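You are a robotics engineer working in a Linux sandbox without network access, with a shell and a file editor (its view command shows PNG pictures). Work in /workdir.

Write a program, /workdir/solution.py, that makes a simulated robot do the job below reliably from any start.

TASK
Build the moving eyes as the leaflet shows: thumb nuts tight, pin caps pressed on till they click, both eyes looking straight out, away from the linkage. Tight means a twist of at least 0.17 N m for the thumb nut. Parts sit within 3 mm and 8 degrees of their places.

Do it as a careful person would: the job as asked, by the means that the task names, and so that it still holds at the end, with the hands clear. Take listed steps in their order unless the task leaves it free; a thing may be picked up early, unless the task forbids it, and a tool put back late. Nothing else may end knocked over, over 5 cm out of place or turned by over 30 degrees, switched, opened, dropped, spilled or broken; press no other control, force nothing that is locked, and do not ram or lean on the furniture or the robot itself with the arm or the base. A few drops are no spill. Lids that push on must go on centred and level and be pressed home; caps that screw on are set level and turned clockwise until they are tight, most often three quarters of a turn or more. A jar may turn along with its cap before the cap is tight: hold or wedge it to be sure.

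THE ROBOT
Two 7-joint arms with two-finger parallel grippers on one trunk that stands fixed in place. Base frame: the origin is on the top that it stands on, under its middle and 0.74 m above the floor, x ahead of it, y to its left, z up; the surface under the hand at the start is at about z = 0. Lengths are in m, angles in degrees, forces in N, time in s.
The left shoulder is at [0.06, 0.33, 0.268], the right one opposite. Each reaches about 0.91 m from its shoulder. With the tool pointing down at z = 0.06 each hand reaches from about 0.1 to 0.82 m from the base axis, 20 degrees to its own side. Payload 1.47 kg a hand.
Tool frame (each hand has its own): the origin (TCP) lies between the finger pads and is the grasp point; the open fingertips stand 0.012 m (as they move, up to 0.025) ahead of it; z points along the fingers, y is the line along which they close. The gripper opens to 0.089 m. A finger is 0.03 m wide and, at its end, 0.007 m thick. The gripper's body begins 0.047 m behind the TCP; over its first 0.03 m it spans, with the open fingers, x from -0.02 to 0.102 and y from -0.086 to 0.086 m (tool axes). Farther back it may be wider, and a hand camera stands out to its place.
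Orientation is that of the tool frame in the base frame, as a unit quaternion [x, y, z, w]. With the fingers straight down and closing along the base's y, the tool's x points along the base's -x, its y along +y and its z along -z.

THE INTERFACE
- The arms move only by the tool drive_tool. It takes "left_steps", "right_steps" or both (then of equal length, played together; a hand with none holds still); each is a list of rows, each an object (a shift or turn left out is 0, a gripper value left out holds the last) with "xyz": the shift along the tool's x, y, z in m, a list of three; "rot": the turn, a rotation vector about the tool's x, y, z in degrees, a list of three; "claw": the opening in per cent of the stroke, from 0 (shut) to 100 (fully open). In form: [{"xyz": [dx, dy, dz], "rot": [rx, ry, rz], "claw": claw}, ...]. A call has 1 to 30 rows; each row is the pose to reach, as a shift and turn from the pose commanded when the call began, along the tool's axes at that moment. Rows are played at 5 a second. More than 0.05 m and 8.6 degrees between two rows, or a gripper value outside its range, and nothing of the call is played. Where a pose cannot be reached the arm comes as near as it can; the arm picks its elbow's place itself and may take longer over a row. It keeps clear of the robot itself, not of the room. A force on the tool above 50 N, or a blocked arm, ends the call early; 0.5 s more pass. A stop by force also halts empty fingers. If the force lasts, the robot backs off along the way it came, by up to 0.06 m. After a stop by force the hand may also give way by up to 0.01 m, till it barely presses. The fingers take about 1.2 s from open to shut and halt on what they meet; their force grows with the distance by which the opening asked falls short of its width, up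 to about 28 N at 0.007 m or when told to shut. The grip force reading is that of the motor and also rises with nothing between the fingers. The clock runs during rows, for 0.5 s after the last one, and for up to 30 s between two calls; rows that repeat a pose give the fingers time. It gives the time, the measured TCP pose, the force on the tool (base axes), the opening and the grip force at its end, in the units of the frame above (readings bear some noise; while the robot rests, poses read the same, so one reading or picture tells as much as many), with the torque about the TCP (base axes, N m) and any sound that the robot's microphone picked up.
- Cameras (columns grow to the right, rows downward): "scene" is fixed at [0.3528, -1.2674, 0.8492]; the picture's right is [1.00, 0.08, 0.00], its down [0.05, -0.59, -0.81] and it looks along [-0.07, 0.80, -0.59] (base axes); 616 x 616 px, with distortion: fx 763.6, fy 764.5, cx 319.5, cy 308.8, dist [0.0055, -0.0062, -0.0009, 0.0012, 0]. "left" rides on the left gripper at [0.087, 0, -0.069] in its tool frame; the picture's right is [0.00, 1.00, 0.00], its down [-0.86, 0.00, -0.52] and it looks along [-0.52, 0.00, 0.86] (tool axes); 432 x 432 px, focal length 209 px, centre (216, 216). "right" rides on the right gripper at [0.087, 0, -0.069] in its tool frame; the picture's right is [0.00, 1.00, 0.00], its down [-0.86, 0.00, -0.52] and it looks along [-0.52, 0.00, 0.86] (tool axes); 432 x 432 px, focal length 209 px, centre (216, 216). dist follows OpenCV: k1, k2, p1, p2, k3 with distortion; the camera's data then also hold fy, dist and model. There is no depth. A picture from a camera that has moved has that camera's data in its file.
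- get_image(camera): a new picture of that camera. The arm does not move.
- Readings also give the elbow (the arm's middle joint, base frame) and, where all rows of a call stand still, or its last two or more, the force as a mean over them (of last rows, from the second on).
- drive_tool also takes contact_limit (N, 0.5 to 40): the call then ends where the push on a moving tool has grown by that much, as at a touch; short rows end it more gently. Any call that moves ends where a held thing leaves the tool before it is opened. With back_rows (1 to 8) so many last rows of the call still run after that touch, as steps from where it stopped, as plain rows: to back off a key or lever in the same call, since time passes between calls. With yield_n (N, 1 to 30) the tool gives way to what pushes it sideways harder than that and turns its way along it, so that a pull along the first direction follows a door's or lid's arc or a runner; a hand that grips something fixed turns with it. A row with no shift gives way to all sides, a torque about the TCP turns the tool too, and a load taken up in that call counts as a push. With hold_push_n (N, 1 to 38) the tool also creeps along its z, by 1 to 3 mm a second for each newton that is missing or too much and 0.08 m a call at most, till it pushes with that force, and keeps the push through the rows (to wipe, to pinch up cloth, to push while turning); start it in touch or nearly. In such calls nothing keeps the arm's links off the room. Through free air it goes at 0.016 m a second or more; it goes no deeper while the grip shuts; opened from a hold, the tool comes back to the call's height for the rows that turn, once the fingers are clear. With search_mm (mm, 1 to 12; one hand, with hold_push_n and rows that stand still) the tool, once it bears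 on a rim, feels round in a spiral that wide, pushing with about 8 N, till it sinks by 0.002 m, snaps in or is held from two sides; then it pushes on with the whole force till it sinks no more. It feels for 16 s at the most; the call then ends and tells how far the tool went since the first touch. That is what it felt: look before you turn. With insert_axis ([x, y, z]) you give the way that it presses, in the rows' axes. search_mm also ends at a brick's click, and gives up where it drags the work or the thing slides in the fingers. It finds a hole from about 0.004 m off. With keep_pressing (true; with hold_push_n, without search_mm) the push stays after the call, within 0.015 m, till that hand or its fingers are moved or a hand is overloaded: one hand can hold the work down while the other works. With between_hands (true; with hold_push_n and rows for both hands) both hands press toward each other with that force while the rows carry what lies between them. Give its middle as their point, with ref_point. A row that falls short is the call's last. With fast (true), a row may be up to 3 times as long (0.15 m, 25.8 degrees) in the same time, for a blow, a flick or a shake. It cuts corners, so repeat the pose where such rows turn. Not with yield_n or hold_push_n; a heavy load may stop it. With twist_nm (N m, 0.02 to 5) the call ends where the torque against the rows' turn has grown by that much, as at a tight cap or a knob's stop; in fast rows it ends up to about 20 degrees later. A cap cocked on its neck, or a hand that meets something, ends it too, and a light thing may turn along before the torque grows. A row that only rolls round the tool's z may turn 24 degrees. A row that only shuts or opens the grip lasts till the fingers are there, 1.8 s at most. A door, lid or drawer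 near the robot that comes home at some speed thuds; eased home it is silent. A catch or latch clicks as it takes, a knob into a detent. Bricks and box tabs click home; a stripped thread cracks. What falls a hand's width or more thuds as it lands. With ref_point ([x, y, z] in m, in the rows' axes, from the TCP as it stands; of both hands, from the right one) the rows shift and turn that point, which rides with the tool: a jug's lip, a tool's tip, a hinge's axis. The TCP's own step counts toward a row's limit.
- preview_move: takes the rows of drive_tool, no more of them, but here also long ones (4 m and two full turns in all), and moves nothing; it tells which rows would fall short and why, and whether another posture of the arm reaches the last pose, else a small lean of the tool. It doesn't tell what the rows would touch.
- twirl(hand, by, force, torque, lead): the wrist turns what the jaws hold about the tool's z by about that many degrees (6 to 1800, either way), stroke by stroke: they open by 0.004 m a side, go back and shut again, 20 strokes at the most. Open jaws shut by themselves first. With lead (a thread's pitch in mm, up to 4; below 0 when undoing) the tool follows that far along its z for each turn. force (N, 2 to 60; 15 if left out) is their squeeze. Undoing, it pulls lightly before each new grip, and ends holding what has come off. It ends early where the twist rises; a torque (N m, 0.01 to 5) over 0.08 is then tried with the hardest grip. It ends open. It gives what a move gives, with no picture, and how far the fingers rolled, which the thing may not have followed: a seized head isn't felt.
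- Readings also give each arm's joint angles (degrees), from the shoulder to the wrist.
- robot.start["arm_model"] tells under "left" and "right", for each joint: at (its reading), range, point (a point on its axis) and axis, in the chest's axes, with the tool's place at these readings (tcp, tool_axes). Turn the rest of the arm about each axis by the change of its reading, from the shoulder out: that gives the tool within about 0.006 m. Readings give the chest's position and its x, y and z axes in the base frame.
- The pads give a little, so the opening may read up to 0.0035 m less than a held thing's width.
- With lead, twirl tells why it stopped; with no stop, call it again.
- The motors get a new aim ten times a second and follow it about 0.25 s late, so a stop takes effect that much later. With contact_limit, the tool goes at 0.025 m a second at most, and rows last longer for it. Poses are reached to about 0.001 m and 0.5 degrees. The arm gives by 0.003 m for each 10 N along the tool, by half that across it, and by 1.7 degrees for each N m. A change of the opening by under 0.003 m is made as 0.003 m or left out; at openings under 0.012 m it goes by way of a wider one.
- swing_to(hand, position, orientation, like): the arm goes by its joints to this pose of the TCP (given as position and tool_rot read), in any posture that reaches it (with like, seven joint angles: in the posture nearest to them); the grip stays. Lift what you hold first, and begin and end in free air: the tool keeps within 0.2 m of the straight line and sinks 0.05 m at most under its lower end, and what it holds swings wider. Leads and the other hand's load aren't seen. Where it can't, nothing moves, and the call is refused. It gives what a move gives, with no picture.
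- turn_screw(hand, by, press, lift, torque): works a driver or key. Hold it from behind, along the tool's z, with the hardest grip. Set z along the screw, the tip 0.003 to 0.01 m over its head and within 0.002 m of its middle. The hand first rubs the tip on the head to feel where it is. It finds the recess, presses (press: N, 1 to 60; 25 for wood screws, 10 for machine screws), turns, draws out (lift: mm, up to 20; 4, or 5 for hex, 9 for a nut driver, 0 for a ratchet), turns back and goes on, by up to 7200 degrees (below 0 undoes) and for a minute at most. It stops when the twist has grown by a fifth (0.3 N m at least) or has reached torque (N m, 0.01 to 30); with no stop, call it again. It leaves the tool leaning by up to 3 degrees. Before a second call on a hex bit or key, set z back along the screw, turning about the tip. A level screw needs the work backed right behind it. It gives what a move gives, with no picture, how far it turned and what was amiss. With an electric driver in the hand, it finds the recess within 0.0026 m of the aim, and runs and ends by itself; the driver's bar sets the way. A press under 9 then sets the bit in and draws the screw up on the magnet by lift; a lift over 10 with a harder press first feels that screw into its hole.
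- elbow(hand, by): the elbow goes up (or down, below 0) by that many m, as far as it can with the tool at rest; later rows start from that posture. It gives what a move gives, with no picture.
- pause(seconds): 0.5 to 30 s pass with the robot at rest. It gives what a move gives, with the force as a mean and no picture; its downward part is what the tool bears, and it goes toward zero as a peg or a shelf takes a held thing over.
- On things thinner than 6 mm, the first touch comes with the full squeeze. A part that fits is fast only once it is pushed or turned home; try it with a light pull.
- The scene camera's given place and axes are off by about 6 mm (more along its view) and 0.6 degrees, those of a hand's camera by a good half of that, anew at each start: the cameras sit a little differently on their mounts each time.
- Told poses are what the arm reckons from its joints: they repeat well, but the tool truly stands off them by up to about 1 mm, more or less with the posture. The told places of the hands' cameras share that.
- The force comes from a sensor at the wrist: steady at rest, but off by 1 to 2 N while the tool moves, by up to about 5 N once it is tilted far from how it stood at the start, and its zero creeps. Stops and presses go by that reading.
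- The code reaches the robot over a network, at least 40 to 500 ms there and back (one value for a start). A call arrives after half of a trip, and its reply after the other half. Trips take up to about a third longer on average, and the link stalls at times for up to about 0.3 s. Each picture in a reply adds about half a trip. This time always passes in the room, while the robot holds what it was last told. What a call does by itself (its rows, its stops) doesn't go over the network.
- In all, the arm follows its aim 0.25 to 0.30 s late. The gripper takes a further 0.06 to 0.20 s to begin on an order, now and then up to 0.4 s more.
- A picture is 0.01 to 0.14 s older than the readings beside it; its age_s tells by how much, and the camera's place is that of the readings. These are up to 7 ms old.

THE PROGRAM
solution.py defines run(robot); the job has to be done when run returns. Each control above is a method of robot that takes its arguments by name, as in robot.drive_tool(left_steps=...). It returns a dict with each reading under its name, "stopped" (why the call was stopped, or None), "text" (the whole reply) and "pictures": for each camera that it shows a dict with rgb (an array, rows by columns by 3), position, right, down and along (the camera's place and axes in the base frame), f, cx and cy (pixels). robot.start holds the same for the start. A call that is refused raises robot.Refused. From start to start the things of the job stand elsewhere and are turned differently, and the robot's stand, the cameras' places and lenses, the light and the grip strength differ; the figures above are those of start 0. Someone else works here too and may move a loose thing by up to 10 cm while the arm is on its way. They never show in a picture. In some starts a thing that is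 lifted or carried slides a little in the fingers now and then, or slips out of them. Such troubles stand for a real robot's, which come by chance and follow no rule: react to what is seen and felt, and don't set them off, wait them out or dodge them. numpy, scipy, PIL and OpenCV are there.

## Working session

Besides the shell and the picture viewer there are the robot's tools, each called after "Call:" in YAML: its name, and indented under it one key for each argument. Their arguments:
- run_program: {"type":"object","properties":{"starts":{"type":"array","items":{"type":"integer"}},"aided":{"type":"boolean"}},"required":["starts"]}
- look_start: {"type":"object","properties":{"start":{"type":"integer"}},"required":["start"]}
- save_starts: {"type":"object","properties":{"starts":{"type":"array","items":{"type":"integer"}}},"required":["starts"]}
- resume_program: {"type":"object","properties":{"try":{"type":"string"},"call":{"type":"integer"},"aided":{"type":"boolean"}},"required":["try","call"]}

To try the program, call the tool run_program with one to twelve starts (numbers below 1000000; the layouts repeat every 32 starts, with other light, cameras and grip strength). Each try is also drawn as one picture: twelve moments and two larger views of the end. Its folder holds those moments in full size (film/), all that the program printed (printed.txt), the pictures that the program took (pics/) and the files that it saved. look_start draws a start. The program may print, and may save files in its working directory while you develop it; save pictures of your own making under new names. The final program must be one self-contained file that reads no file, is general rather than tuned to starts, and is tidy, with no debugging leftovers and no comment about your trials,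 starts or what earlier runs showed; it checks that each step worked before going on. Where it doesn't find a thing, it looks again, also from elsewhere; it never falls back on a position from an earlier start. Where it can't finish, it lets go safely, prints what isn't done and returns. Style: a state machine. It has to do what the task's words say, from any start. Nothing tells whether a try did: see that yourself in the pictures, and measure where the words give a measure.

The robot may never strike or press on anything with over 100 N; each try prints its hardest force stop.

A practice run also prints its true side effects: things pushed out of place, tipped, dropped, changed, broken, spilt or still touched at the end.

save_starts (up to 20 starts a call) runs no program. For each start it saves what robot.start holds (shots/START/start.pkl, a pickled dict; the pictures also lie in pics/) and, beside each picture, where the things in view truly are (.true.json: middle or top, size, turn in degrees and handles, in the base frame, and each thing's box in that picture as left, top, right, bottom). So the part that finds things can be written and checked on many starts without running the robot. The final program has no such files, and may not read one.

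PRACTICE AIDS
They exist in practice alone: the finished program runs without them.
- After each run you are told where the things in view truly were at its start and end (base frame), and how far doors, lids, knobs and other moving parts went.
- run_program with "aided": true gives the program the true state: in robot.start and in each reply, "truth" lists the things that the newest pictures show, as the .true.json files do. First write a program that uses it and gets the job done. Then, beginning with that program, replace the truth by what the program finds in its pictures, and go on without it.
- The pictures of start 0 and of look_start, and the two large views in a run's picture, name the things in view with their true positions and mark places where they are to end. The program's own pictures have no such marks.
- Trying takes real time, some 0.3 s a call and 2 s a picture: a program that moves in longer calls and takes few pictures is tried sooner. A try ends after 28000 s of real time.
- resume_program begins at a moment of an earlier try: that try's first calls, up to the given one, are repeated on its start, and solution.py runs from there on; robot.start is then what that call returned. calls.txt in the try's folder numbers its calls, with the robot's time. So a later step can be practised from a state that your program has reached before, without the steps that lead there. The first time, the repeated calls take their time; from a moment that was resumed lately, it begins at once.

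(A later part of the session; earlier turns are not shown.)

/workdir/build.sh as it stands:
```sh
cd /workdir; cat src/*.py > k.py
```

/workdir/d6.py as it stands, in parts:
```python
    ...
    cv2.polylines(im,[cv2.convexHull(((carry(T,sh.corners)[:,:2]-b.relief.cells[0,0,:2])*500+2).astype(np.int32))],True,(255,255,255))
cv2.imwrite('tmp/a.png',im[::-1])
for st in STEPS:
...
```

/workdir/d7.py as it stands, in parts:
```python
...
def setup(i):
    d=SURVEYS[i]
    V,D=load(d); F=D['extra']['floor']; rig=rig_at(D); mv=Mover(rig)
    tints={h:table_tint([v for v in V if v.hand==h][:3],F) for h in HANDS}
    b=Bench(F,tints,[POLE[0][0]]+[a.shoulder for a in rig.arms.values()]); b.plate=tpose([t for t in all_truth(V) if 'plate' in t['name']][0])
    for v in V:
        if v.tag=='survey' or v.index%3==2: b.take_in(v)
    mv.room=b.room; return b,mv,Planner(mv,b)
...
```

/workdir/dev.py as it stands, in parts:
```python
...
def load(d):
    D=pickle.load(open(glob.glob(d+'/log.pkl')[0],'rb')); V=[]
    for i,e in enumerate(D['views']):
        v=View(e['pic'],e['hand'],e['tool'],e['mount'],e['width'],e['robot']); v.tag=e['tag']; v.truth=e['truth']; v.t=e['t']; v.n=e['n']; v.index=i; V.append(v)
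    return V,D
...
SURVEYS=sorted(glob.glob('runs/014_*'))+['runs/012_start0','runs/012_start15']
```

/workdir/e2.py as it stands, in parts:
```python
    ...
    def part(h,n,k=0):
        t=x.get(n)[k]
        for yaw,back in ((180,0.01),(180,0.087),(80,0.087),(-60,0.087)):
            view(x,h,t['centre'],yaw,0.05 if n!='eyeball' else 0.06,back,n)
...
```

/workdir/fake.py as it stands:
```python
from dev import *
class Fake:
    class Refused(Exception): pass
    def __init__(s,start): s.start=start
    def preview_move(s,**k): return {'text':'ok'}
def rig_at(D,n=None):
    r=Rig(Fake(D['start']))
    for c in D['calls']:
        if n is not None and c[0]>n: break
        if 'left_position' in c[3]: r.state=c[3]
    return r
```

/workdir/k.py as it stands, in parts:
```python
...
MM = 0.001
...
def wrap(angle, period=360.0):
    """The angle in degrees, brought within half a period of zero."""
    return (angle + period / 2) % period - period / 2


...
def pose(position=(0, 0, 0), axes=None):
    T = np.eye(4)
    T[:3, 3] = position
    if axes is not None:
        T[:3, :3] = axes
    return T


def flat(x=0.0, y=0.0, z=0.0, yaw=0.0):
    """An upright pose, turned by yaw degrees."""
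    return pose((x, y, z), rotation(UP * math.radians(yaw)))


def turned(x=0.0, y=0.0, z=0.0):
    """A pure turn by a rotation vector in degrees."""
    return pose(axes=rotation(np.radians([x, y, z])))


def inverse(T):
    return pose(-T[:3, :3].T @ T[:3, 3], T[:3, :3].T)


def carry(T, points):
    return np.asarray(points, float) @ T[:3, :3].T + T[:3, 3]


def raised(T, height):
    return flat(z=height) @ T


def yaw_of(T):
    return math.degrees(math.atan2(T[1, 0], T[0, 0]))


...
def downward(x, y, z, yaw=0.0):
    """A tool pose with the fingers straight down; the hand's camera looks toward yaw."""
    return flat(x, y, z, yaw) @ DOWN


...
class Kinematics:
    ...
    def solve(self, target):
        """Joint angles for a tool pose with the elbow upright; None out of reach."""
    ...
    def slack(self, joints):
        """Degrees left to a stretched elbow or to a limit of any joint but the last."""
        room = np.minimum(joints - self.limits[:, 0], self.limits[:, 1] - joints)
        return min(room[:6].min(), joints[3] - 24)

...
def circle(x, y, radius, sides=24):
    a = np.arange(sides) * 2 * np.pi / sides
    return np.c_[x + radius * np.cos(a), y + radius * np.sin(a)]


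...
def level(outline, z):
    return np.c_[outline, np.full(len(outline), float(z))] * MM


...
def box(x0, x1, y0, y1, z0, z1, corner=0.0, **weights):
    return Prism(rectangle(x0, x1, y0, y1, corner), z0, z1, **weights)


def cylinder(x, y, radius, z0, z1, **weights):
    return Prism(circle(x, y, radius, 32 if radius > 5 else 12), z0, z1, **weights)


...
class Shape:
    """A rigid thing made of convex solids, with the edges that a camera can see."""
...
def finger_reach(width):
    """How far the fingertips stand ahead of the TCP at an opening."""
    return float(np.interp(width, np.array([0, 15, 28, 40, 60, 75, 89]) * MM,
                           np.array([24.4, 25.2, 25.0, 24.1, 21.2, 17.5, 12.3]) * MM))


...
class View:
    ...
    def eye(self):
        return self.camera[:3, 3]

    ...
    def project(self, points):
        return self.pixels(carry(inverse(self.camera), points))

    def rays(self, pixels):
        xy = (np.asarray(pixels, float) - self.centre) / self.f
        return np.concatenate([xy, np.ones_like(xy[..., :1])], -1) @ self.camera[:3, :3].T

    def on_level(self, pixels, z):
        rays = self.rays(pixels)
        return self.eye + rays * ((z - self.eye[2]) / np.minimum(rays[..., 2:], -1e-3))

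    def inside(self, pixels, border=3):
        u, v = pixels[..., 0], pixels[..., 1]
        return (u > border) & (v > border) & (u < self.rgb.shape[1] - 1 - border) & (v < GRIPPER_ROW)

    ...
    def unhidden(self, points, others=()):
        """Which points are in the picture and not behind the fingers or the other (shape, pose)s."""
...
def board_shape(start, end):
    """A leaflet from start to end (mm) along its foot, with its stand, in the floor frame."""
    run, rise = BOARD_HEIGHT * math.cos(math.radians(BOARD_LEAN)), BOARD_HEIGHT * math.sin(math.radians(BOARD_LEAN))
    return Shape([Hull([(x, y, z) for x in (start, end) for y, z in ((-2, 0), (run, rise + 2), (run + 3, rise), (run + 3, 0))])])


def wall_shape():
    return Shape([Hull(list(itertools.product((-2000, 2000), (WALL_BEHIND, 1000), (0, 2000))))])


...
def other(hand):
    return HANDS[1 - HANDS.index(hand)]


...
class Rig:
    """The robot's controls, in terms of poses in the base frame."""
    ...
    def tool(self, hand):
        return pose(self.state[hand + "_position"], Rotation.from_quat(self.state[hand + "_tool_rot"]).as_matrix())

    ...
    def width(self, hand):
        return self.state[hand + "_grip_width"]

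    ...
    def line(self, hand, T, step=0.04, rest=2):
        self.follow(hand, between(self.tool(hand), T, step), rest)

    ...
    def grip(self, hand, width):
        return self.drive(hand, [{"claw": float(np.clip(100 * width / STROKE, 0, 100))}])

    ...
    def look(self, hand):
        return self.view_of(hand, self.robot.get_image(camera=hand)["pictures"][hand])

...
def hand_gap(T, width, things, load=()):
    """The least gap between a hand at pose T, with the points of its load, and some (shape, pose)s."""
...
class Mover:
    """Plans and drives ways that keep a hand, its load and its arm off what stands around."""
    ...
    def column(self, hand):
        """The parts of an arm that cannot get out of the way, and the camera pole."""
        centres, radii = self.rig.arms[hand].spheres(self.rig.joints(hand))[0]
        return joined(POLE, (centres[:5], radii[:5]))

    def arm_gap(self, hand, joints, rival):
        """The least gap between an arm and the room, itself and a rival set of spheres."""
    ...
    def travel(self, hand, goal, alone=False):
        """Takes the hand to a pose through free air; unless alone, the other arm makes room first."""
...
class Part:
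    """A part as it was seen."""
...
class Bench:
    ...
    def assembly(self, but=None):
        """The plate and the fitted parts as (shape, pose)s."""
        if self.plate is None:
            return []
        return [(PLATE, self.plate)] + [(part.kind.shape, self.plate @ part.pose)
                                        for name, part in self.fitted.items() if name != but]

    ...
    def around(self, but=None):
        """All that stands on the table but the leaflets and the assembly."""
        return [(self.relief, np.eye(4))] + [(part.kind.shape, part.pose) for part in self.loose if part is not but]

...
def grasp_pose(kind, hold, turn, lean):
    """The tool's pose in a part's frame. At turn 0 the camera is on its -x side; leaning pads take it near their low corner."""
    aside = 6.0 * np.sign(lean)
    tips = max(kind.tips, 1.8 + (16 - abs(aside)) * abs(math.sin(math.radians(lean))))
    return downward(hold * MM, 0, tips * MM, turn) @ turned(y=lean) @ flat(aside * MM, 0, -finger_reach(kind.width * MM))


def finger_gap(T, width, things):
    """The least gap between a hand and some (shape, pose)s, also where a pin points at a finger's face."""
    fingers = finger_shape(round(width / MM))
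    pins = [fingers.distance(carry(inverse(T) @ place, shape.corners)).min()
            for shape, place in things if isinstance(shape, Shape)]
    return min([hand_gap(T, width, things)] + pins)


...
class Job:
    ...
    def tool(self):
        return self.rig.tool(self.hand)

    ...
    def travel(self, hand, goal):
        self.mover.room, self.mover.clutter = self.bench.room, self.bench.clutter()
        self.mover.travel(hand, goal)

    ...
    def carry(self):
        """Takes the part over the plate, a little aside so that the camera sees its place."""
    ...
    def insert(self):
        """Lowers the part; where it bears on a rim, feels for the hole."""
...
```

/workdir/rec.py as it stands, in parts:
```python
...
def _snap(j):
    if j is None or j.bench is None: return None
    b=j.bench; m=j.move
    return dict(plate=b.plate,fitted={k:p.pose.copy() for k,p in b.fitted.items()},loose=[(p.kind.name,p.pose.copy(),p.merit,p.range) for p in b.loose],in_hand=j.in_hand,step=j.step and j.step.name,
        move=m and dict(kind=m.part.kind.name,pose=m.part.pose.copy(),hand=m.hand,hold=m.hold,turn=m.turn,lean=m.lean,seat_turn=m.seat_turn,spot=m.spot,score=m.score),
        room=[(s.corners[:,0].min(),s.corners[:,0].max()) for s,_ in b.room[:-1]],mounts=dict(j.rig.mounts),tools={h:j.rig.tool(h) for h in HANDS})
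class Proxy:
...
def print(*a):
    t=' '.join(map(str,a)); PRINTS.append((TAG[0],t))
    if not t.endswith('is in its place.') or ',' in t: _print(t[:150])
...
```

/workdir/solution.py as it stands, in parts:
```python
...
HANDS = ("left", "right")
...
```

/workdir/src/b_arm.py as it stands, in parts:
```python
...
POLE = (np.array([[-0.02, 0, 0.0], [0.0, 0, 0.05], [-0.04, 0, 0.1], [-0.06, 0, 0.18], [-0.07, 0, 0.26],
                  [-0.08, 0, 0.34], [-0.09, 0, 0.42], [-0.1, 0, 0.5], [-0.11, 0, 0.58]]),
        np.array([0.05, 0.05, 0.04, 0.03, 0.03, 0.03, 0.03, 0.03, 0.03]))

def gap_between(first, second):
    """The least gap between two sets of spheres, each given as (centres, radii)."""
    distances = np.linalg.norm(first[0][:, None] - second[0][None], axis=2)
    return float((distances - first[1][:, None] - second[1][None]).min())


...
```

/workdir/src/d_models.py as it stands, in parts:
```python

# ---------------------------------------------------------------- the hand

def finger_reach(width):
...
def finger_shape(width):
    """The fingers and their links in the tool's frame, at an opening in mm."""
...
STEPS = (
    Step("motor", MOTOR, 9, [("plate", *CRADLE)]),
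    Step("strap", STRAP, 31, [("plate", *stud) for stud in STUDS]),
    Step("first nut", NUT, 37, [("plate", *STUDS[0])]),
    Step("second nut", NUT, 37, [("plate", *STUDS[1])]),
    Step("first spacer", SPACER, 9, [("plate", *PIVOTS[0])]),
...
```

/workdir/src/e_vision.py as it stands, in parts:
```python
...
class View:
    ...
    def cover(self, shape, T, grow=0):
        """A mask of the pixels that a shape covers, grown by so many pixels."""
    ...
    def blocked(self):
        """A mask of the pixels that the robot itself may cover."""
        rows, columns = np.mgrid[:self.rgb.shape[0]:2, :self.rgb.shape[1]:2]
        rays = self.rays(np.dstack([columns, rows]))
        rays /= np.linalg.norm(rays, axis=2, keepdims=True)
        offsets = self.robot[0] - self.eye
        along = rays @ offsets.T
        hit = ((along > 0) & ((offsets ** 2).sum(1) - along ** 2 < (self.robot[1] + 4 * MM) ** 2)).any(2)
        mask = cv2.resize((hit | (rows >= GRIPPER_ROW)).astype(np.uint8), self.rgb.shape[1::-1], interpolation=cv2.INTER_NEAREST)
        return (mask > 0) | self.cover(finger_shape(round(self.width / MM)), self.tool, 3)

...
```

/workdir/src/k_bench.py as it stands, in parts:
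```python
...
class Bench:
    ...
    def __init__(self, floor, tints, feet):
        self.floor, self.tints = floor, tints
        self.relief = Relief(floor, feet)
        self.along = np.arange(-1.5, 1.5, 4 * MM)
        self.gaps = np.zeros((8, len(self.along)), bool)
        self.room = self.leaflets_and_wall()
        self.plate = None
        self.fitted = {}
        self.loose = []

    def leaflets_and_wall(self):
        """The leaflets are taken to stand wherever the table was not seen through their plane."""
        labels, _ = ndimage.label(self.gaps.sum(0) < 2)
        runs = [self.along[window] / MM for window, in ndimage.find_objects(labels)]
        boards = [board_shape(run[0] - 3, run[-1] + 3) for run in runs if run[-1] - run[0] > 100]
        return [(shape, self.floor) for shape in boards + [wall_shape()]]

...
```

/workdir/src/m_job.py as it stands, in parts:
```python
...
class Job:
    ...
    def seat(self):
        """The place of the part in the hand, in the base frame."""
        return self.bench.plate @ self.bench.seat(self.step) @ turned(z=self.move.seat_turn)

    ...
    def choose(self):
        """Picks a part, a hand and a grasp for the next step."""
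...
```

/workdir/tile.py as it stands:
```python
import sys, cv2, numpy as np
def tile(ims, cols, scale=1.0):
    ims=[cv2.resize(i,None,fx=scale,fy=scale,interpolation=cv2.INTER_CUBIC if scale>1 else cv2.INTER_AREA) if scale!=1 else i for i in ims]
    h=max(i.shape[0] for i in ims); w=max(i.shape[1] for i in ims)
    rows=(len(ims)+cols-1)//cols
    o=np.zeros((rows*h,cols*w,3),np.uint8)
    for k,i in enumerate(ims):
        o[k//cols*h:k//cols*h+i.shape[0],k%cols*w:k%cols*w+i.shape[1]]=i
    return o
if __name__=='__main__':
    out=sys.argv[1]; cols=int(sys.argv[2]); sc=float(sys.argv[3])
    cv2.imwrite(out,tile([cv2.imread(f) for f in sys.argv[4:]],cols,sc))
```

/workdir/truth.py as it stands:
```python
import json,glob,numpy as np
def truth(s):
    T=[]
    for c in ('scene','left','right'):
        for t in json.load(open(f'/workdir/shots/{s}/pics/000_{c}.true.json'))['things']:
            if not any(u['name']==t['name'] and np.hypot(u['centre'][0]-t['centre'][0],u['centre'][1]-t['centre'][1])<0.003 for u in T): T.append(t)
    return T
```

```bash
cd /workdir && cat > d10.py <<'E'
from dev import *
c=[]
for d in SURVEYS:
    V,D=load(d)
    for v in V:
        px=v.project(np.array([[0,0,0.03]]))
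        if v.inside(px,45)[0] and px[0,1]<270 and v.unhidden(np.array([[0,0,0.03]]))[0]: c.append((np.linalg.norm(v.eye),d,v))
c.sort(key=lambda x:x[0]); ims=[]; used=[]
for dist,d,v in c:
    if any(np.linalg.norm(v.eye-e)<0.03 for e in used): continue
    used.append(v.eye); px=v.project(np.array([0,0,0.04])); s=3.5; o=px-60
    im=(255*(v.rgb[...,::-1]/200.).clip(0,1)**0.55).astype(np.uint8)
    im=cv2.warpAffine(im,np.array([[s,0,-s*o[0]],[0,s,-s*o[1]]]),(420,420),flags=cv2.INTER_CUBIC)
    for z,r,x,col in ((0,45,-20,(0,255,0)),):
        for p in (v.project(level(circle(x,0,r,24),z))-o)*s: cv2.circle(im,tuple(p.astype(int)),1,col,-1)
    for z in (0,0.05,0.1):
        cv2.circle(im,tuple(((v.project(np.array([0,0,z]))-o)*s).astype(int)),2,(0,0,255),-1)
    cv2.putText(im,f'{d[-7:]} {v.index} {v.eye.round(2)}',(2,14),0,0.45,(0,255,255)); ims.append(im)
cv2.imwrite('tmp/a.png',tile(ims[:8],4))
E
python3 d10.py; python3 - <<'E'
import sys; sys.path.insert(0,'/workdir')
from truth import truth
import numpy as np
for s in range(32):
    for t in truth(s):
        c=np.array(t['centre'][:2]); d=[np.linalg.norm(c-p) for p in ((-0.02,0),(0.06,0.33),(0.06,-0.33))]
        if d[0]<0.14 or min(d[1:])<0.17: print(s,t['name'],c,np.round(d,3))
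E
```

```text
0 white spacer [ 0.05  -0.059] [0.092 0.389 0.271]
1 blue eye lever [ 0.133 -0.177] [0.234 0.512 0.17 ]
1 pin cap [0.167 0.209] [0.28  0.162 0.55 ]
2 blue eye lever [ 0.1   -0.174] [0.211 0.506 0.161]
2 orange crank wheel [ 0.176 -0.242] [0.311 0.584 0.146]
3 motor strap [ 0.19  -0.268] [0.34  0.612 0.144]
4 white spacer [0.186 0.347] [0.404 0.127 0.689]
7 eyeball [0.098 0.21 ] [0.241 0.126 0.541]
8 pin cap [0.205 0.342] [0.409 0.145 0.687]
9 blue eye lever [0.09  0.163] [0.197 0.17  0.494]
9 white spacer [ 0.12  -0.178] [0.226 0.512 0.163]
9 blue eye lever [ 0.074 -0.084] [0.126 0.414 0.246]
9 pin cap [0.093 0.068] [0.132 0.264 0.399]
12 white spacer [0.089 0.069] [0.129 0.263 0.4  ]
12 gear motor [ 0.187 -0.256] [0.329 0.6   0.147]
13 gear motor [ 0.168 -0.282] [0.339 0.621 0.118]
14 eyeball [0.096 0.058] [0.13  0.274 0.39 ]
14 blue eye lever [ 0.136 -0.245] [0.29  0.58  0.114]
15 white spacer [0.159 0.402] [0.44  0.122 0.739]
17 white spacer [ 0.102 -0.027] [0.125 0.359 0.306]
18 red tie bar [ 0.109 -0.011] [0.129 0.345 0.323]
21 eyeball [0.143 0.186] [0.247 0.166 0.523]
21 motor strap [ 0.176 -0.25 ] [0.318 0.591 0.141]
21 red tie bar [0.084 0.076] [0.129 0.255 0.407]
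22 white spacer [ 0.136 -0.282] [0.322 0.617 0.09 ]
22 eyeball [ 0.204 -0.289] [0.366 0.636 0.15 ]
24 white spacer [0.08  0.064] [0.119 0.267 0.395]
24 pin cap [0.107 0.012] [0.128 0.321 0.345]
25 blue eye lever [ 0.105 -0.21 ] [0.244 0.542 0.128]
26 gear motor [ 0.163 -0.221] [0.287 0.561 0.15 ]
27 blue eye lever [ 0.183 -0.218] [0.298 0.562 0.166]
28 white spacer [0.106 0.049] [0.135 0.285 0.382]
29 orange crank wheel [ 0.179 -0.212] [0.291 0.555 0.168]
30 white spacer [ 0.082 -0.064] [0.12  0.395 0.267]
31 white spacer [ 0.074 -0.096] [0.134 0.426 0.234]
```

View /workdir/tmp/a.png

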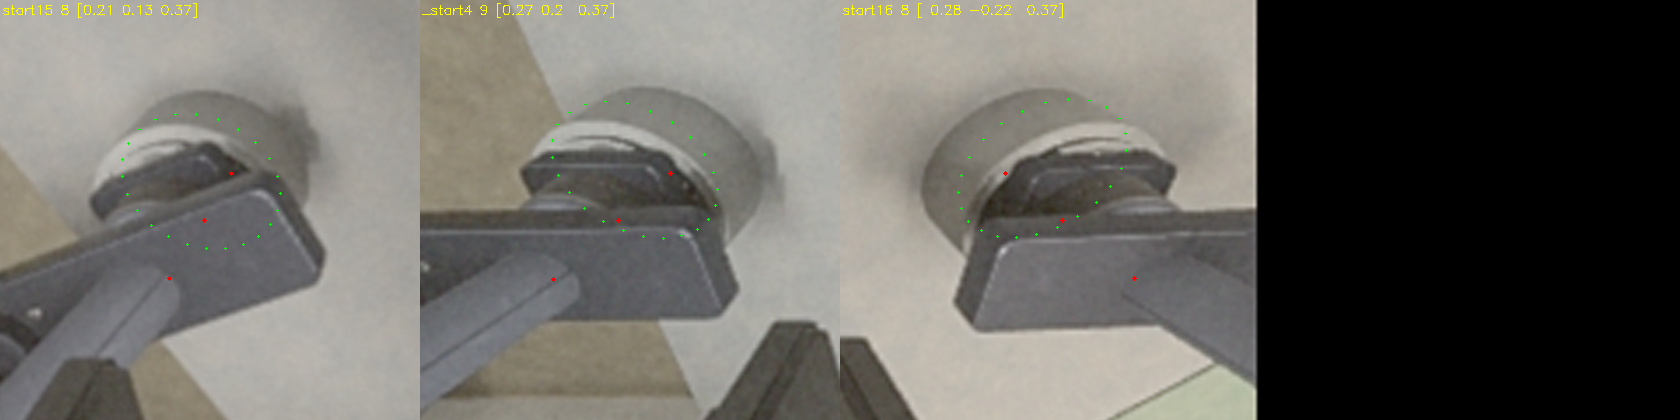

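```bash
cd /workdir && cat >> d10.py <<'E'
vs=[load('runs/012_start15')[0][8],load('runs/014_start4')[0][9],load('runs/014_start16')[0][8]]
def px(k,x,y): v=vs[k]; return v,v.project(np.array([0,0,0.04]))-60+np.array([x-420*k,y])/3.5
for z in (0.07,0.09,0.11,0.13):
    print(z,[ [px(k,*p)[0].on_level(px(k,*p)[1],z)[:2].round(3).tolist() for p in ps] for k,ps in enumerate([((262,178),(322,265),(20,300)),((700,228),(733,305),(430,232)),((987,237),(962,320),(1250,228))])])
for k,ps in enumerate([((190,90),(250,112),(300,170),(140,112)),((645,88),(720,115),(762,180),(575,108)),((1040,88),(970,110),(922,185),(1110,108))]):
    print([px(k,*p)[0].on_level(px(k,*p)[1],0.0)[:2].round(3).tolist() for p in ps])
for z in (0.03,0.045): print(z,[[px(k,*p)[0].on_level(px(k,*p)[1],z)[:2].round(3).tolist() for p in ps] for k,ps in enumerate([((170,124),(100,175)),((600,120),(700,170),(725,215)),((1090,124),(990,170),(965,215))])])
E
python3 d10.py
```

```text
0.07 [[[0.051, 0.018], [0.053, -0.037], [-0.103, 0.004]], [[0.055, 0.007], [0.056, -0.041], [-0.078, 0.008]], [[0.051, -0.005], [0.049, 0.047], [-0.075, -0.005]]]
0.09 [[[0.061, 0.025], [0.063, -0.026], [-0.082, 0.012]], [[0.069, 0.02], [0.071, -0.025], [-0.055, 0.021]], [[0.066, -0.019], [0.064, 0.03], [-0.051, -0.019]]]
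0.11 [[[0.072, 0.033], [0.073, -0.015], [-0.062, 0.021]], [[0.084, 0.033], [0.085, -0.009], [-0.031, 0.033]], [[0.081, -0.033], [0.079, 0.012], [-0.028, -0.033]]]
0.13 [[[0.082, 0.041], [0.083, -0.003], [-0.041, 0.029]], [[0.098, 0.046], [0.099, 0.007], [-0.008, 0.046]], [[0.096, -0.047], [0.095, -0.005], [-0.004, -0.047]]]
[[0.007, 0.052], [0.03, 0.029], [0.038, -0.013], [-0.025, 0.052]]
[[0.004, 0.052], [0.04, 0.036], [0.051, -0.006], [-0.038, 0.042]]
[[-0.003, -0.052], [0.031, -0.041], [0.046, 0.005], [-0.044, -0.039]]
0.03 [[[0.004, 0.047], [-0.048, 0.037]], [[-0.003, 0.048], [0.038, 0.018], [0.043, -0.01]], [[-0.012, -0.044], [0.031, -0.02], [0.037, 0.008]]]
0.045 [[[0.013, 0.051], [-0.037, 0.041]], [[0.009, 0.054], [0.048, 0.026], [0.053, -0.001]], [[0.001, -0.052], [0.042, -0.029], [0.047, -0.002]]]
```

```bash
cd /workdir && cat >> d10.py <<'E'
print()
for k,p in [(0,(150,280)),(0,(20,395)),(1,(555,272)),(1,(425,350)),(2,(1160,272)),(2,(1255,322))]:
    v,q=px(k,*p); r=v.rays(q); print(v.eye-r*v.eye[1]/r[1])
v=vs[1]; im=(255*(v.rgb[...,::-1]/200.).clip(0,1)**0.55).astype(np.uint8).copy(); ims=[]
for v in vs:
    im=(255*(v.rgb[...,::-1]/200.).clip(0,1)**0.55).astype(np.uint8).copy()
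    for c in POLE[0]: cv2.circle(im,tuple(v.project(c).astype(int)),2,(0,0,255),-1)
    ims.append(im)
cv2.imwrite('tmp/a.png',tile(ims,3))
E
python3 d10.py | tail -6
```

```text
[-0.013  0.     0.094]
[-0.051  0.     0.153]
[-0.003  0.     0.094]
[-0.021  0.     0.146]
[-0.015 -0.     0.096]
[-0.026  0.     0.132]
```

View /workdir/tmp/a.png

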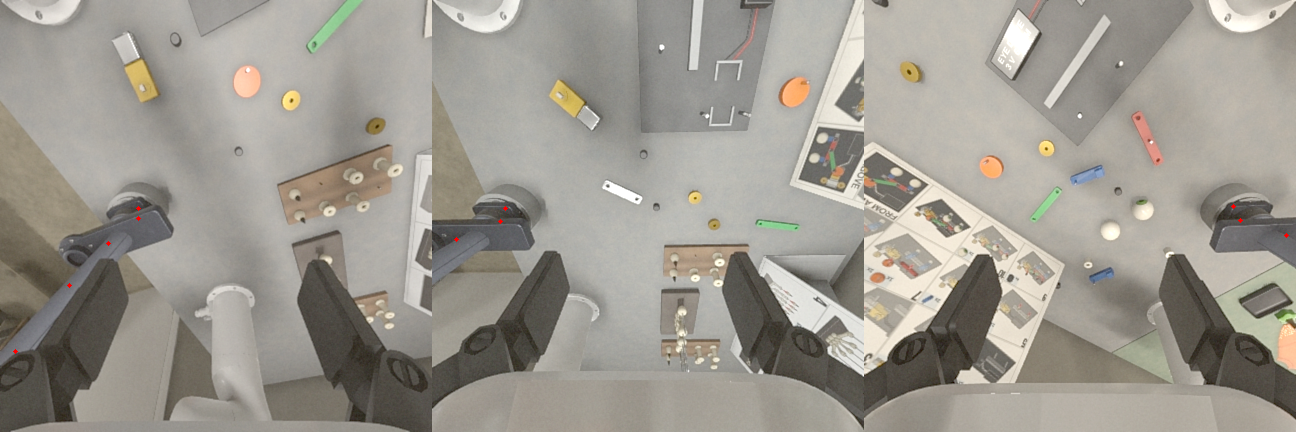

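```bash
cd /workdir && python3 - <<'E'
s=open('src/b_arm.py').read()
a=s.index('POLE = '); b=s.index('def gap_between')
s=s[:a]+'''POLE = (np.array([[-0.018, 0, 0.11], [-0.034, 0, 0.15], [-0.05, 0, 0.19], [-0.064, 0, 0.24], [-0.074, 0, 0.29],
                  [-0.08, 0, 0.34], [-0.09, 0, 0.42], [-0.1, 0, 0.5], [-0.11, 0, 0.58]]),
        np.array([0.022, 0.025, 0.028, 0.03, 0.03, 0.03, 0.03, 0.03, 0.03]))


'''+s[b:]
open('src/b_arm.py','w').write(s)
s=open('src/d_models.py').read()
s=s.replace('''# ---------------------------------------------------------------- the hand
''','''# ---------------------------------------------------------------- the hand and the foot of the camera pole

POLE_FOOT = (Shape([cylinder(-3, 0, 54, 0, 42), box(-40, 45, -30, 30, 42, 72), box(-110, 70, -25, 25, 72, 96)]), np.eye(4))

''')
open('src/d_models.py','w').write(s)
s=open('src/e_vision.py').read()
s=s.replace("self.cover(finger_shape(round(self.width / MM)), self.tool, 3)","self.cover(finger_shape(round(self.width / MM)), self.tool, 3) | self.cover(*POLE_FOOT, 2)")
open('src/e_vision.py','w').write(s)
s=open('src/k_bench.py').read()
s=s.replace("return [(shape, self.floor) for shape in boards + [wall_shape()]]","return [(shape, self.floor) for shape in boards + [wall_shape()]] + [POLE_FOOT]")
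s=s.replace("leaflets_and_wall","fixtures").replace('"""The leaflets are taken to stand wherever the table was not seen through their plane."""','"""The wall, the pole\'s foot and the leaflets; these stand wherever the table was not seen through their plane."""')
open('src/k_bench.py','w').write(s)
E
sed -i 's/\[POLE\[0\]\[0\]\] *+ */[np.zeros(3)] + /' src/m_job.py d6.py d7.py; sed -i 's/b.room\[:-1\]/b.room[:-2]/g' rec.py d6.py; sed -i 's/grasp_pose(\([a-zA-Z]*\),t,/grasp_pose(\1,0,t,/g' d7.py
sed -i 's/^    b=Bench(F,/    F=foot_line([v for v in V if v.tag=="survey"],tints,F); b=Bench(F,/' d7.py; sh build.sh
cat > d11.py <<'E'
from d7 import *
for i in range(12):
    b,mv,pl=setup(i); out=[]; t0=time.time()
    for st in STEPS:
        m=pl.choose(st)
        if not m or m.score<0.4 or m.lean or m.spot is not None: out.append((st.name,m and (m.hand,m.lean,round(float(m.score),2),m.part.pose[:2,3].round(2).tolist(),m.spot is not None and m.spot[:2,3].round(2).tolist()) or [p.pose[:2,3].round(3).tolist() for p in b.loose if p.kind is st.kind]))
        b.fitted[st.name]=Part(st.kind,b.seat(st))
        if m: b.loose.remove(m.part)
    print(SURVEYS[i][-7:],round(time.time()-t0),*out,sep='\n   ')
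E
python3 d11.py
```

```text
_start1
   8
   ('first lever', ('left', -12, 0.26, [0.11, -0.07], False))
   ('second lever', ('left', -22, 0.26, [0.13, -0.18], False))
   ("crank's cap", [[0.702, -0.138]])
start13
   13
   ('motor', ('left', 22, 0.08, [0.17, -0.28], False))
   ('strap', [])
   ('second nut', ('left', 0, 0.39, [0.17, -0.25], False))
   ('first eye', ('left', 0, 0.43, [0.53, 0.12], [0.48, 0.21]))
   ('second eye', ('left', 0, 0.39, [0.49, -0.24], [0.16, -0.07]))
start14
   9
   ('strap', ('right', -12, 0.42, [0.3, -0.4], False))
   ('second lever', ('left', -22, -0.03, [0.14, -0.24], False))
   ("crank's cap", ('left', -12, 0.33, [0.09, -0.05], False))
start16
   22
   ('motor', ('right', 0, 0.43, [0.37, -0.45], [0.46, -0.19]))
   ('strap', ('right', -22, 0.3, [0.62, -0.25], False))
   ('second nut', ('right', 0, 0.06, [0.52, -0.25], False))
   ('second lever', ('left', -12, 0.28, [0.25, 0.17], False))
   ("second lever's cap", ('right', -22, 0.29, [0.53, -0.33], False))
   ("crank's cap", ('left', -22, 0.03, [0.36, 0.21], False))
start23
   5
   ('strap', [])
   ('second spacer', [])
   ('tie bar', ('right', -12, 0.51, [0.14, 0.12], False))
start26
   15
   ('motor', ('left', -12, 0.56, [0.17, -0.22], False))
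   ('first nut', ('right', 0, 0.42, [0.44, -0.42], [0.3, 0.09]))
   ('crank', ('right', -12, 0.43, [0.27, -0.45], False))
   ('tie bar', [[0.439, -0.075]])
   ("tie bar's cap", ('left', -22, 0.14, [0.18, -0.4], False))
   ("crank's cap", ('left', -22, 0.2, [0.19, -0.43], False))
   ('second eye', ('left', 0, 0.32, [0.44, -0.17], [0.36, 0.07]))
_start4
   15
   ('first spacer', ('right', -12, 0.47, [0.19, 0.35], False))
   ('second spacer', ('left', -12, 0.59, [0.51, 0.53], False))
   ('first lever', ('left', -12, 0.57, [0.42, 0.5], False))
   ('second lever', ('left', -22, 0.17, [0.27, 0.41], False))
   ('first eye', ('left', 12, 0.34, [0.48, 0.47], False))
   ('second eye', ('left', 12, 0.47, [0.48, 0.63], False))
_start5
   4
   ('tie bar', ('right', -12, 0.4, [0.12, 0.03], False))
   ('link', [[0.764, -0.15]])
_start6
   7
   ('motor', [[0.551, -0.38]])
   ('first lever', ('right', -12, 0.58, [0.18, 0.12], False))
   ('second lever', [[0.35, 0.241]])
   ('crank', ('right', -22, 0.14, [0.71, -0.16], False))
_start9
   6
   ('second nut', ('left', -12, 0.28, [0.24, -0.37], [0.18, -0.07]))
   ('second lever', [[0.072, -0.084]])
_start0
   5
   ('strap', ('left', 12, 0.51, [0.29, -0.38], False))
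   ('second nut', [[0.715, -0.107]])
   ('second spacer', [[0.051, -0.054]])
   ("crank's cap", ('right', -12, 0.32, [0.08, 0.06], False))
start15
   63
   ('motor', ('left', -22, 0.02, [0.11, 0.2], False))
   ('first spacer', ('left', -22, 0.31, [0.28, 0.51], False))
   ('second spacer', ('right', -22, 0.17, [0.16, 0.4], False))
   ('first lever', ('left', -12, 0.37, [0.35, 0.6], False))
   ('second lever', ('left', 12, 0.1, [0.24, 0.46], [0.1, 0.63]))
   ('tie bar', ('left', 0, 0.22, [0.55, 0.57], [0.36, 0.03]))
   ("first lever's cap", ('left', 12, 0.62, [0.2, 0.03], False))
   ("tie bar's cap", ('left', 12, 0.6, [0.32, 0.51], False))
   ("crank's cap", ('left', -12, 0.52, [0.2, 0.54], False))
   ('first eye', ('left', 12, 0.08, [0.21, 0.61], False))
   ('second eye', ('left', 0, 0.29, [0.42, 0.33], [0.38, 0.05]))
```

```bash
cd /workdir && cat > d12.py <<'E'
from d7 import *
cases={'start1':[(0.702,-0.138)],'start26':[(0.439,-0.075)],'start5':[(0.764,-0.15)],'start6':[(0.551,-0.38),(0.35,0.241),(0.71,-0.16)],'start9':[(0.072,-0.084)],'start0':[(0.715,-0.107),(0.051,-0.054)],'start13':[(0.17,-0.28)],'start14':[(0.14,-0.24)],'start16':[(0.36,0.21),(0.52,-0.25)]}
for i,d in enumerate(SURVEYS):
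    key=d.split('_')[-1]
    if key not in cases: continue
    b,mv,pl=setup(i)
    for xy in cases[key]:
        p=min(b.loose,key=lambda p:np.linalg.norm(p.pose[:2,3]-xy)); k=p.kind; res=[]
        for h,t,ly,lx in itertools.product(HANDS,range(0,360,15 if k.round else 180),(0,12,-12,22,-22,32,-32,45,-45),(0,) if k.round else (0,10,-10,20,-20)):
            G=grasp_pose(k,k.holds[0],t,ly); tip=flat(z=finger_reach(k.width*MM)); G=raised(G@tip@turned(x=lx)@inverse(tip),(k.width/2+12)*MM*abs(math.sin(math.radians(lx))))
            T=p.pose@G; w=k.width*MM+0.012
            r=hand_gap(T,w,b.room)
            if r<-0.012: continue
            q=mv.rig.arms[h].solve(T)
            if q is None: continue
            ag=mv.arm_gap(h,q,mv.column(other(h))); sl=mv.rig.arms[h].slack(q); g=finger_gap(T,w,b.around(but=p)+b.assembly())
            res.append((min(r*1000,ag*1000,g*1000*2,sl,163-abs(q[6])),h[0],t,ly,lx,round(r*1000),round(ag*1000),round(g*1000),round(sl),round(q[6])))
        res.sort(key=lambda r:-r[0]); loc=carry(inverse(b.floor),p.pose[:3,3])
        print(key,k.name,xy,'uv',loc[:2].round(3),'yaw',round(wrap(yaw_of(p.pose)-yaw_of(b.floor),180)),[(round(s.corners[:,0].min(),3),round(s.corners[:,0].max(),3)) for s,_ in b.room[1:-2]][:2])
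        print('   any  ',[r[1:] for r in res[:2]]); print('   no lx',[r[1:] for r in res if r[4]==0][:2]); print('   small',[r[1:] for r in res if r[4]==0 and abs(r[3])<=22][:2])
E
python3 d12.py | sed 's/np.float64//g'
```

```text
start1 pin cap (0.702, -0.138) uv [0.596 0.061] yaw -77 [((0.145), (0.563)), ((0.737), (1.499))]
   any   [('r', 225, 45, 0, 7, 85, 33, 36, -121), ('r', 45, -45, 0, 7, 85, 5, 36, 59)]
   no lx [('r', 225, 45, 0, 7, 85, 33, 36, -121), ('r', 45, -45, 0, 7, 85, 5, 36, 59)]
   small [('r', 45, -22, 0, 3, 69, 35, 46, 73), ('r', 30, -22, 0, 2, 86, 34, 55, 84)]
start13 gear motor (0.17, -0.28) uv [ 0.283 -0.369] yaw 7 [((-0.059), (0.359)), ((0.533), (0.963))]
   any   [('l', 180, 32, -20, 50, 47, 9, 70, -81), ('l', 180, 45, -20, 50, 48, 8, 67, -117)]
   no lx [('l', 180, 22, 0, 50, 18, 6, 67, -10), ('l', 180, 12, 0, 50, 10, 6, 77, -5)]
   small [('l', 180, 22, 0, 50, 18, 6, 67, -10), ('l', 180, 12, 0, 50, 10, 6, 77, -5)]
start14 eye lever (0.14, -0.24) uv [ 0.269 -0.399] yaw 6 [((0.113), (0.535)), ((0.737), (1.499))]
   any   [('l', 180, -45, -20, 50, 43, 34, 44, 23), ('l', 0, -32, 20, 50, 41, 50, 47, -20)]
   no lx [('l', 180, 45, 0, 50, 18, 44, 61, 134), ('l', 0, -45, 0, 50, 18, 44, 61, -46)]
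   small [('l', 180, 22, 0, 50, 3, 46, 64, 83), ('l', 0, -22, 0, 50, 3, 46, 64, -97)]
start16 pin cap (0.36, 0.21) uv [0.111 0.067] yaw -82 [((0.141), (0.563)), ((0.733), (1.499))]
   any   [('l', 255, -45, 0, 11, 44, 18, 12, 19), ('r', 255, -45, 0, 11, 31, 18, 19, -47)]
   no lx [('l', 255, -45, 0, 11, 44, 18, 12, 19), ('r', 255, -45, 0, 11, 31, 18, 19, -47)]
   small [('l', 270, -22, 0, 5, 70, 32, 21, 66), ('r', 270, -22, 0, 5, 68, 32, 60, -60)]
start16 thumb nut (0.52, -0.25) uv [ 0.547 -0.142] yaw 82 [((0.141), (0.563)), ((0.733), (1.499))]
   any   [('l', 60, 32, 0, 50, 115, 33, 58, -70), ('l', 60, 45, 0, 50, 71, 35, 61, -105)]
   no lx [('l', 60, 32, 0, 50, 115, 33, 58, -70), ('l', 60, 45, 0, 50, 71, 35, 61, -105)]
   small [('l', 75, 22, 0, 50, 140, 27, 53, -27), ('l', 90, 22, 0, 50, 146, 29, 54, -1)]
start26 tie bar (0.439, -0.075) uv [ 0.082 -0.037] yaw 7 [((-0.003), (0.407)), ((0.585), (1.115))]
   any   [('r', 180, -12, -20, 21, 185, 12, 42, -13), ('l', 0, 12, 20, 21, 164, 12, 56, 12)]
   no lx [('l', 0, 12, 0, 3, 120, 26, 63, -51), ('l', 180, -12, 0, 3, 120, 26, 63, 129)]
   small [('l', 0, 12, 0, 3, 120, 26, 63, -51), ('l', 180, -12, 0, 3, 120, 26, 63, 129)]
start5 link (0.764, -0.15) uv [0.646 0.102] yaw 38 [((0.157), (0.567)), ((0.733), (1.163))]
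   any   [('r', 0, 22, 20, 5, 98, 50, 68, -18), ('r', 0, 0, 0, 1, 13, 50, 26, 22)]
   no lx [('r', 0, 0, 0, 1, 13, 50, 26, 22), ('r', 180, 0, 0, -8, 13, 50, 26, -158)]
   small [('r', 0, 0, 0, 1, 13, 50, 26, 22), ('r', 180, 0, 0, -8, 13, 50, 26, -158)]
start6 gear motor (0.551, -0.38) uv [ 0.659 -0.221] yaw -86 [((0.145), (0.563)), ((0.729), (1.499))]
   any   [('r', 0, -12, -20, 50, 218, 18, 52, -13), ('r', 0, -22, -20, 50, 190, 17, 60, -14)]
   no lx [('r', 0, 45, 0, 50, 229, 8, 50, -141), ('r', 180, -45, 0, 50, 229, 8, 50, 39)]
   small [('r', 0, 22, 0, 50, 222, 0, 51, -100), ('r', 180, -22, 0, 50, 222, 0, 51, 80)]
start6 eye lever (0.35, 0.241) uv [0.079 0.08 ] yaw -62 [((0.145), (0.563)), ((0.729), (1.499))]
   any   [('r', 180, 0, -20, 17, 85, 50, 64, 13), ('r', 180, 12, -20, 14, 90, 50, 76, 25)]
   no lx [('l', 0, 12, 0, 2, 18, 50, 20, -117), ('l', 180, 0, 0, -2, 20, 50, 18, 92)]
   small [('l', 0, 12, 0, 2, 18, 50, 20, -117), ('l', 180, 0, 0, -2, 20, 50, 18, 92)]
start6 crank wheel (0.71, -0.16) uv [0.617 0.05 ] yaw 19 [((0.145), (0.563)), ((0.729), (1.499))]
   any   [('r', 300, -22, 0, 16, 88, 10, 48, 78), ('r', 105, 45, 0, 13, 142, 15, 60, -119)]
   no lx [('r', 300, -22, 0, 16, 88, 10, 48, 78), ('r', 105, 45, 0, 13, 142, 15, 60, -119)]
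   small [('r', 300, -22, 0, 16, 88, 10, 48, 78), ('r', 285, -22, 0, 11, 102, 10, 57, 90)]
start9 eye lever (0.072, -0.084) uv [ 0.11  -0.344] yaw 76 [((0.141), (0.563)), ((0.733), (1.499))]
   any   [('l', 180, 12, 20, 20, 23, 18, 66, 122), ('l', 0, -12, -20, 20, 23, 18, 66, -58)]
   no lx [('r', 180, 32, 0, 6, 24, 18, 5, 140), ('r', 0, -32, 0, 6, 24, 18, 5, -40)]
   small [('l', 0, -22, 0, 4, 10, 35, 55, -34), ('l', 180, 22, 0, 4, 10, 35, 55, 146)]
start0 thumb nut (0.715, -0.107) uv [0.59  0.097] yaw -78 [((0.129), (0.555)), ((0.741), (1.499))]
   any   [('r', 45, -32, 0, 4, 50, 50, 34, 70), ('r', 60, -22, 0, 3, 19, 50, 20, 67)]
   no lx [('r', 45, -32, 0, 4, 50, 50, 34, 70), ('r', 60, -22, 0, 3, 19, 50, 20, 67)]
   small [('r', 60, -22, 0, 3, 19, 50, 20, 67), ('r', 45, -22, 0, 0, 39, 50, 37, 77)]
start0 spacer (0.051, -0.054) uv [ 0.074 -0.326] yaw 2 [((0.129), (0.555)), ((0.741), (1.499))]
   any   [('l', 0, -45, 0, 7, 77, 8, 71, 20), ('r', 0, -45, 0, 7, 43, 8, 9, 22)]
   no lx [('l', 0, -45, 0, 7, 77, 8, 71, 20), ('r', 0, -45, 0, 7, 43, 8, 9, 22)]
   small [('l', 0, -22, 0, 2, 42, 36, 50, 28), ('r', 0, -22, 0, 2, 42, 36, 9, 64)]
```

```bash
cd /workdir && cp rec.py rec_job.py && cat > rec_plain.py <<'E'

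import pickle as _pickle
LOG=[]
def shot(rig,hand,tag):
    v=rig.look(hand); LOG.append(dict(tag=tag,hand=hand,pic=dict(rgb=v.rgb,f=v.f,cx=v.centre[0]+.5,cy=v.centre[1]+.5),tool=v.tool,mount=v.mount,width=v.width,robot=v.robot,t=0,truth=None,n=0,other=rig.tool(other(hand)),ow=rig.width(other(hand))))
E
cat > e8.py <<'E'
def run(robot):
    rig=Rig(robot); mv=Mover(rig)
    mv.room=[(board_shape(-2000,2000),flat(0.53,0,0,-90)),(wall_shape(),flat(0.53,0,0,-90))]
    try:
        mv.travel('right',downward(0.33,-0.35,0.33,180)); mv.travel('left',downward(0.33,0.2,0.25,270))
        A=pose((0.33,0.0,0.17),np.array([[0,0,1],[-1,0,0],[0,-1,0]]).T)
        rig.line('left',raised(A,0.05)); rig.line('left',A@turned(z=0))
        rig.line('left',A@turned(z=90)); 
        mv.travel('right',downward(0.33,-0.05,0.30,270),alone=True)
        for w in (0.026,0.06):
            rig.grip('left',w); shot(rig,'right',f'side{w}')
        rig.line('left',A@turned(z=180))
        for w in (0.089,0.052,0.038,0.026,0.014,0.0):
            rig.grip('left',w); shot(rig,'right',f'face{w}')
    finally:
        _pickle.dump(dict(views=LOG),open('log.pkl','wb'))
E
sh build.sh; cat k.py rec_plain.py e8.py > solution.py; python3 -m py_compile solution.py
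```

```text
(no output)
```

Call:
run_program:
  starts: [13]

```text
start 13: the program ran to its end; ended at 49 s after 30 calls; force stops 0; side effects: none; picture: runs/018_start13/film.png
truly, at the start (base frame, m): eye drive plate middle [0.346, -0.149, 0.024], turned -90.0 degrees; white spacer middle [0.33, 0.034, 0.009], turned 32.0 degrees; blue eye lever middle [0.163, -0.157, 0.013], turned 46.0 degrees; eyeball middle [0.484, -0.239, 0.017], turned 43.0 degrees; white spacer middle [0.447, 0.146, 0.009], turned -122.0 degrees; blue eye lever middle [0.466, 0.006, 0.013], turned -84.0 degrees; eyeball middle [0.541, 0.118, 0.017], turned 109.0 degrees; gear motor middle [0.168, -0.282, 0.017], turned -83.0 degrees; motor strap middle [0.494, -0.097, 0.004], turned 80.0 degrees; orange crank wheel middle [0.408, -0.35, 0.014], turned -24.0 degrees; red tie bar middle [0.251, 0.133, 0.012], turned 89.0 degrees; green link middle [0.477, -0.379, 0.004], turned -75.0 degrees; thumb nut middle [0.364, -0.411, 0.007], turned -14.0 degrees; thumb nut middle [0.59, -0.412, 0.007], turned -148.0 degrees; pin cap middle [0.381, 0.07, 0.007], turned 169.0 degrees; pin cap middle [0.395, 0.215, 0.007], turned -164.0 degrees
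truly, at the end (base frame, m): eye drive plate middle [0.346, -0.149, 0.024], turned -90.0 degrees; white spacer middle [0.33, 0.034, 0.009], turned 32.0 degrees; blue eye lever middle [0.163, -0.157, 0.013], turned 46.0 degrees; eyeball middle [0.484, -0.239, 0.017], turned 43.0 degrees; white spacer middle [0.447, 0.146, 0.009], turned -122.0 degrees; blue eye lever middle [0.466, 0.006, 0.013], turned -84.0 degrees; eyeball middle [0.541, 0.118, 0.017], turned 109.0 degrees; gear motor middle [0.168, -0.282, 0.017], turned -83.0 degrees; motor strap middle [0.494, -0.097, 0.004], turned 80.0 degrees; orange crank wheel middle [0.408, -0.35, 0.014], turned -24.0 degrees; red tie bar middle [0.251, 0.133, 0.012], turned 89.0 degrees; green link middle [0.477, -0.379, 0.004], turned -75.0 degrees; thumb nut middle [0.364, -0.411, 0.007], turned -14.0 degrees; thumb nut middle [0.59, -0.412, 0.007], turned -148.0 degrees; pin cap middle [0.381, 0.07, 0.007], turned 169.0 degrees; pin cap middle [0.395, 0.215, 0.007], turned -164.0 degrees
```

```bash
cd /workdir && ls && wc -l src/*.py && cat build.sh mk.sh && ls runs
```

```text
__pycache__
build.sh
d1.py
d10.py
d11.py
d12.py
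d2.py
d3.py
d4.py
d5.py
d6.py
d7.py
d8.py
d9.py
dev.py
e1.py
e2.py
e3.py
e4.py
e5.py
e6.py
e7.py
e8.py
fake.py
k.py
lib0.py
m1.py
m2.py
m3.py
m4.py
m5.py
mk.sh
pics
pm.py
quiet.txt
rec.py
rec_job.py
rec_plain.py
runs
shots
show.py
solution.py
src
start0
tile.py
tmp
truth.py
xlib.py
    98 src/a_base.py
    87 src/b_arm.py
   136 src/c_shapes.py
   150 src/d_models.py
   206 src/e_vision.py
    62 src/f_room.py
   106 src/g_rig.py
   200 src/h_motion.py
    91 src/i_find.py
   141 src/j_table.py
   141 src/k_bench.py
   220 src/l_plan.py
   431 src/m_job.py
  2069 total
cd /workdir; cat src/*.py > k.py
cd /workdir; cat src/*.py > k.py; cat k.py rec.py "$@" > solution.py; python3 -m py_compile solution.py
002_start1
004_start0
005_start13
006_start13
007_start13
008_start13
009_start26
010_start26
011_start0
011_start1
011_start15
011_start20
012_start0
012_start15
013_start0
013_start15
013_start20
013_start29
014_start1
014_start13
014_start14
014_start16
014_start23
014_start26
014_start4
014_start5
014_start6
014_start9
015_start18
016_start18
017_start18
018_start13
```

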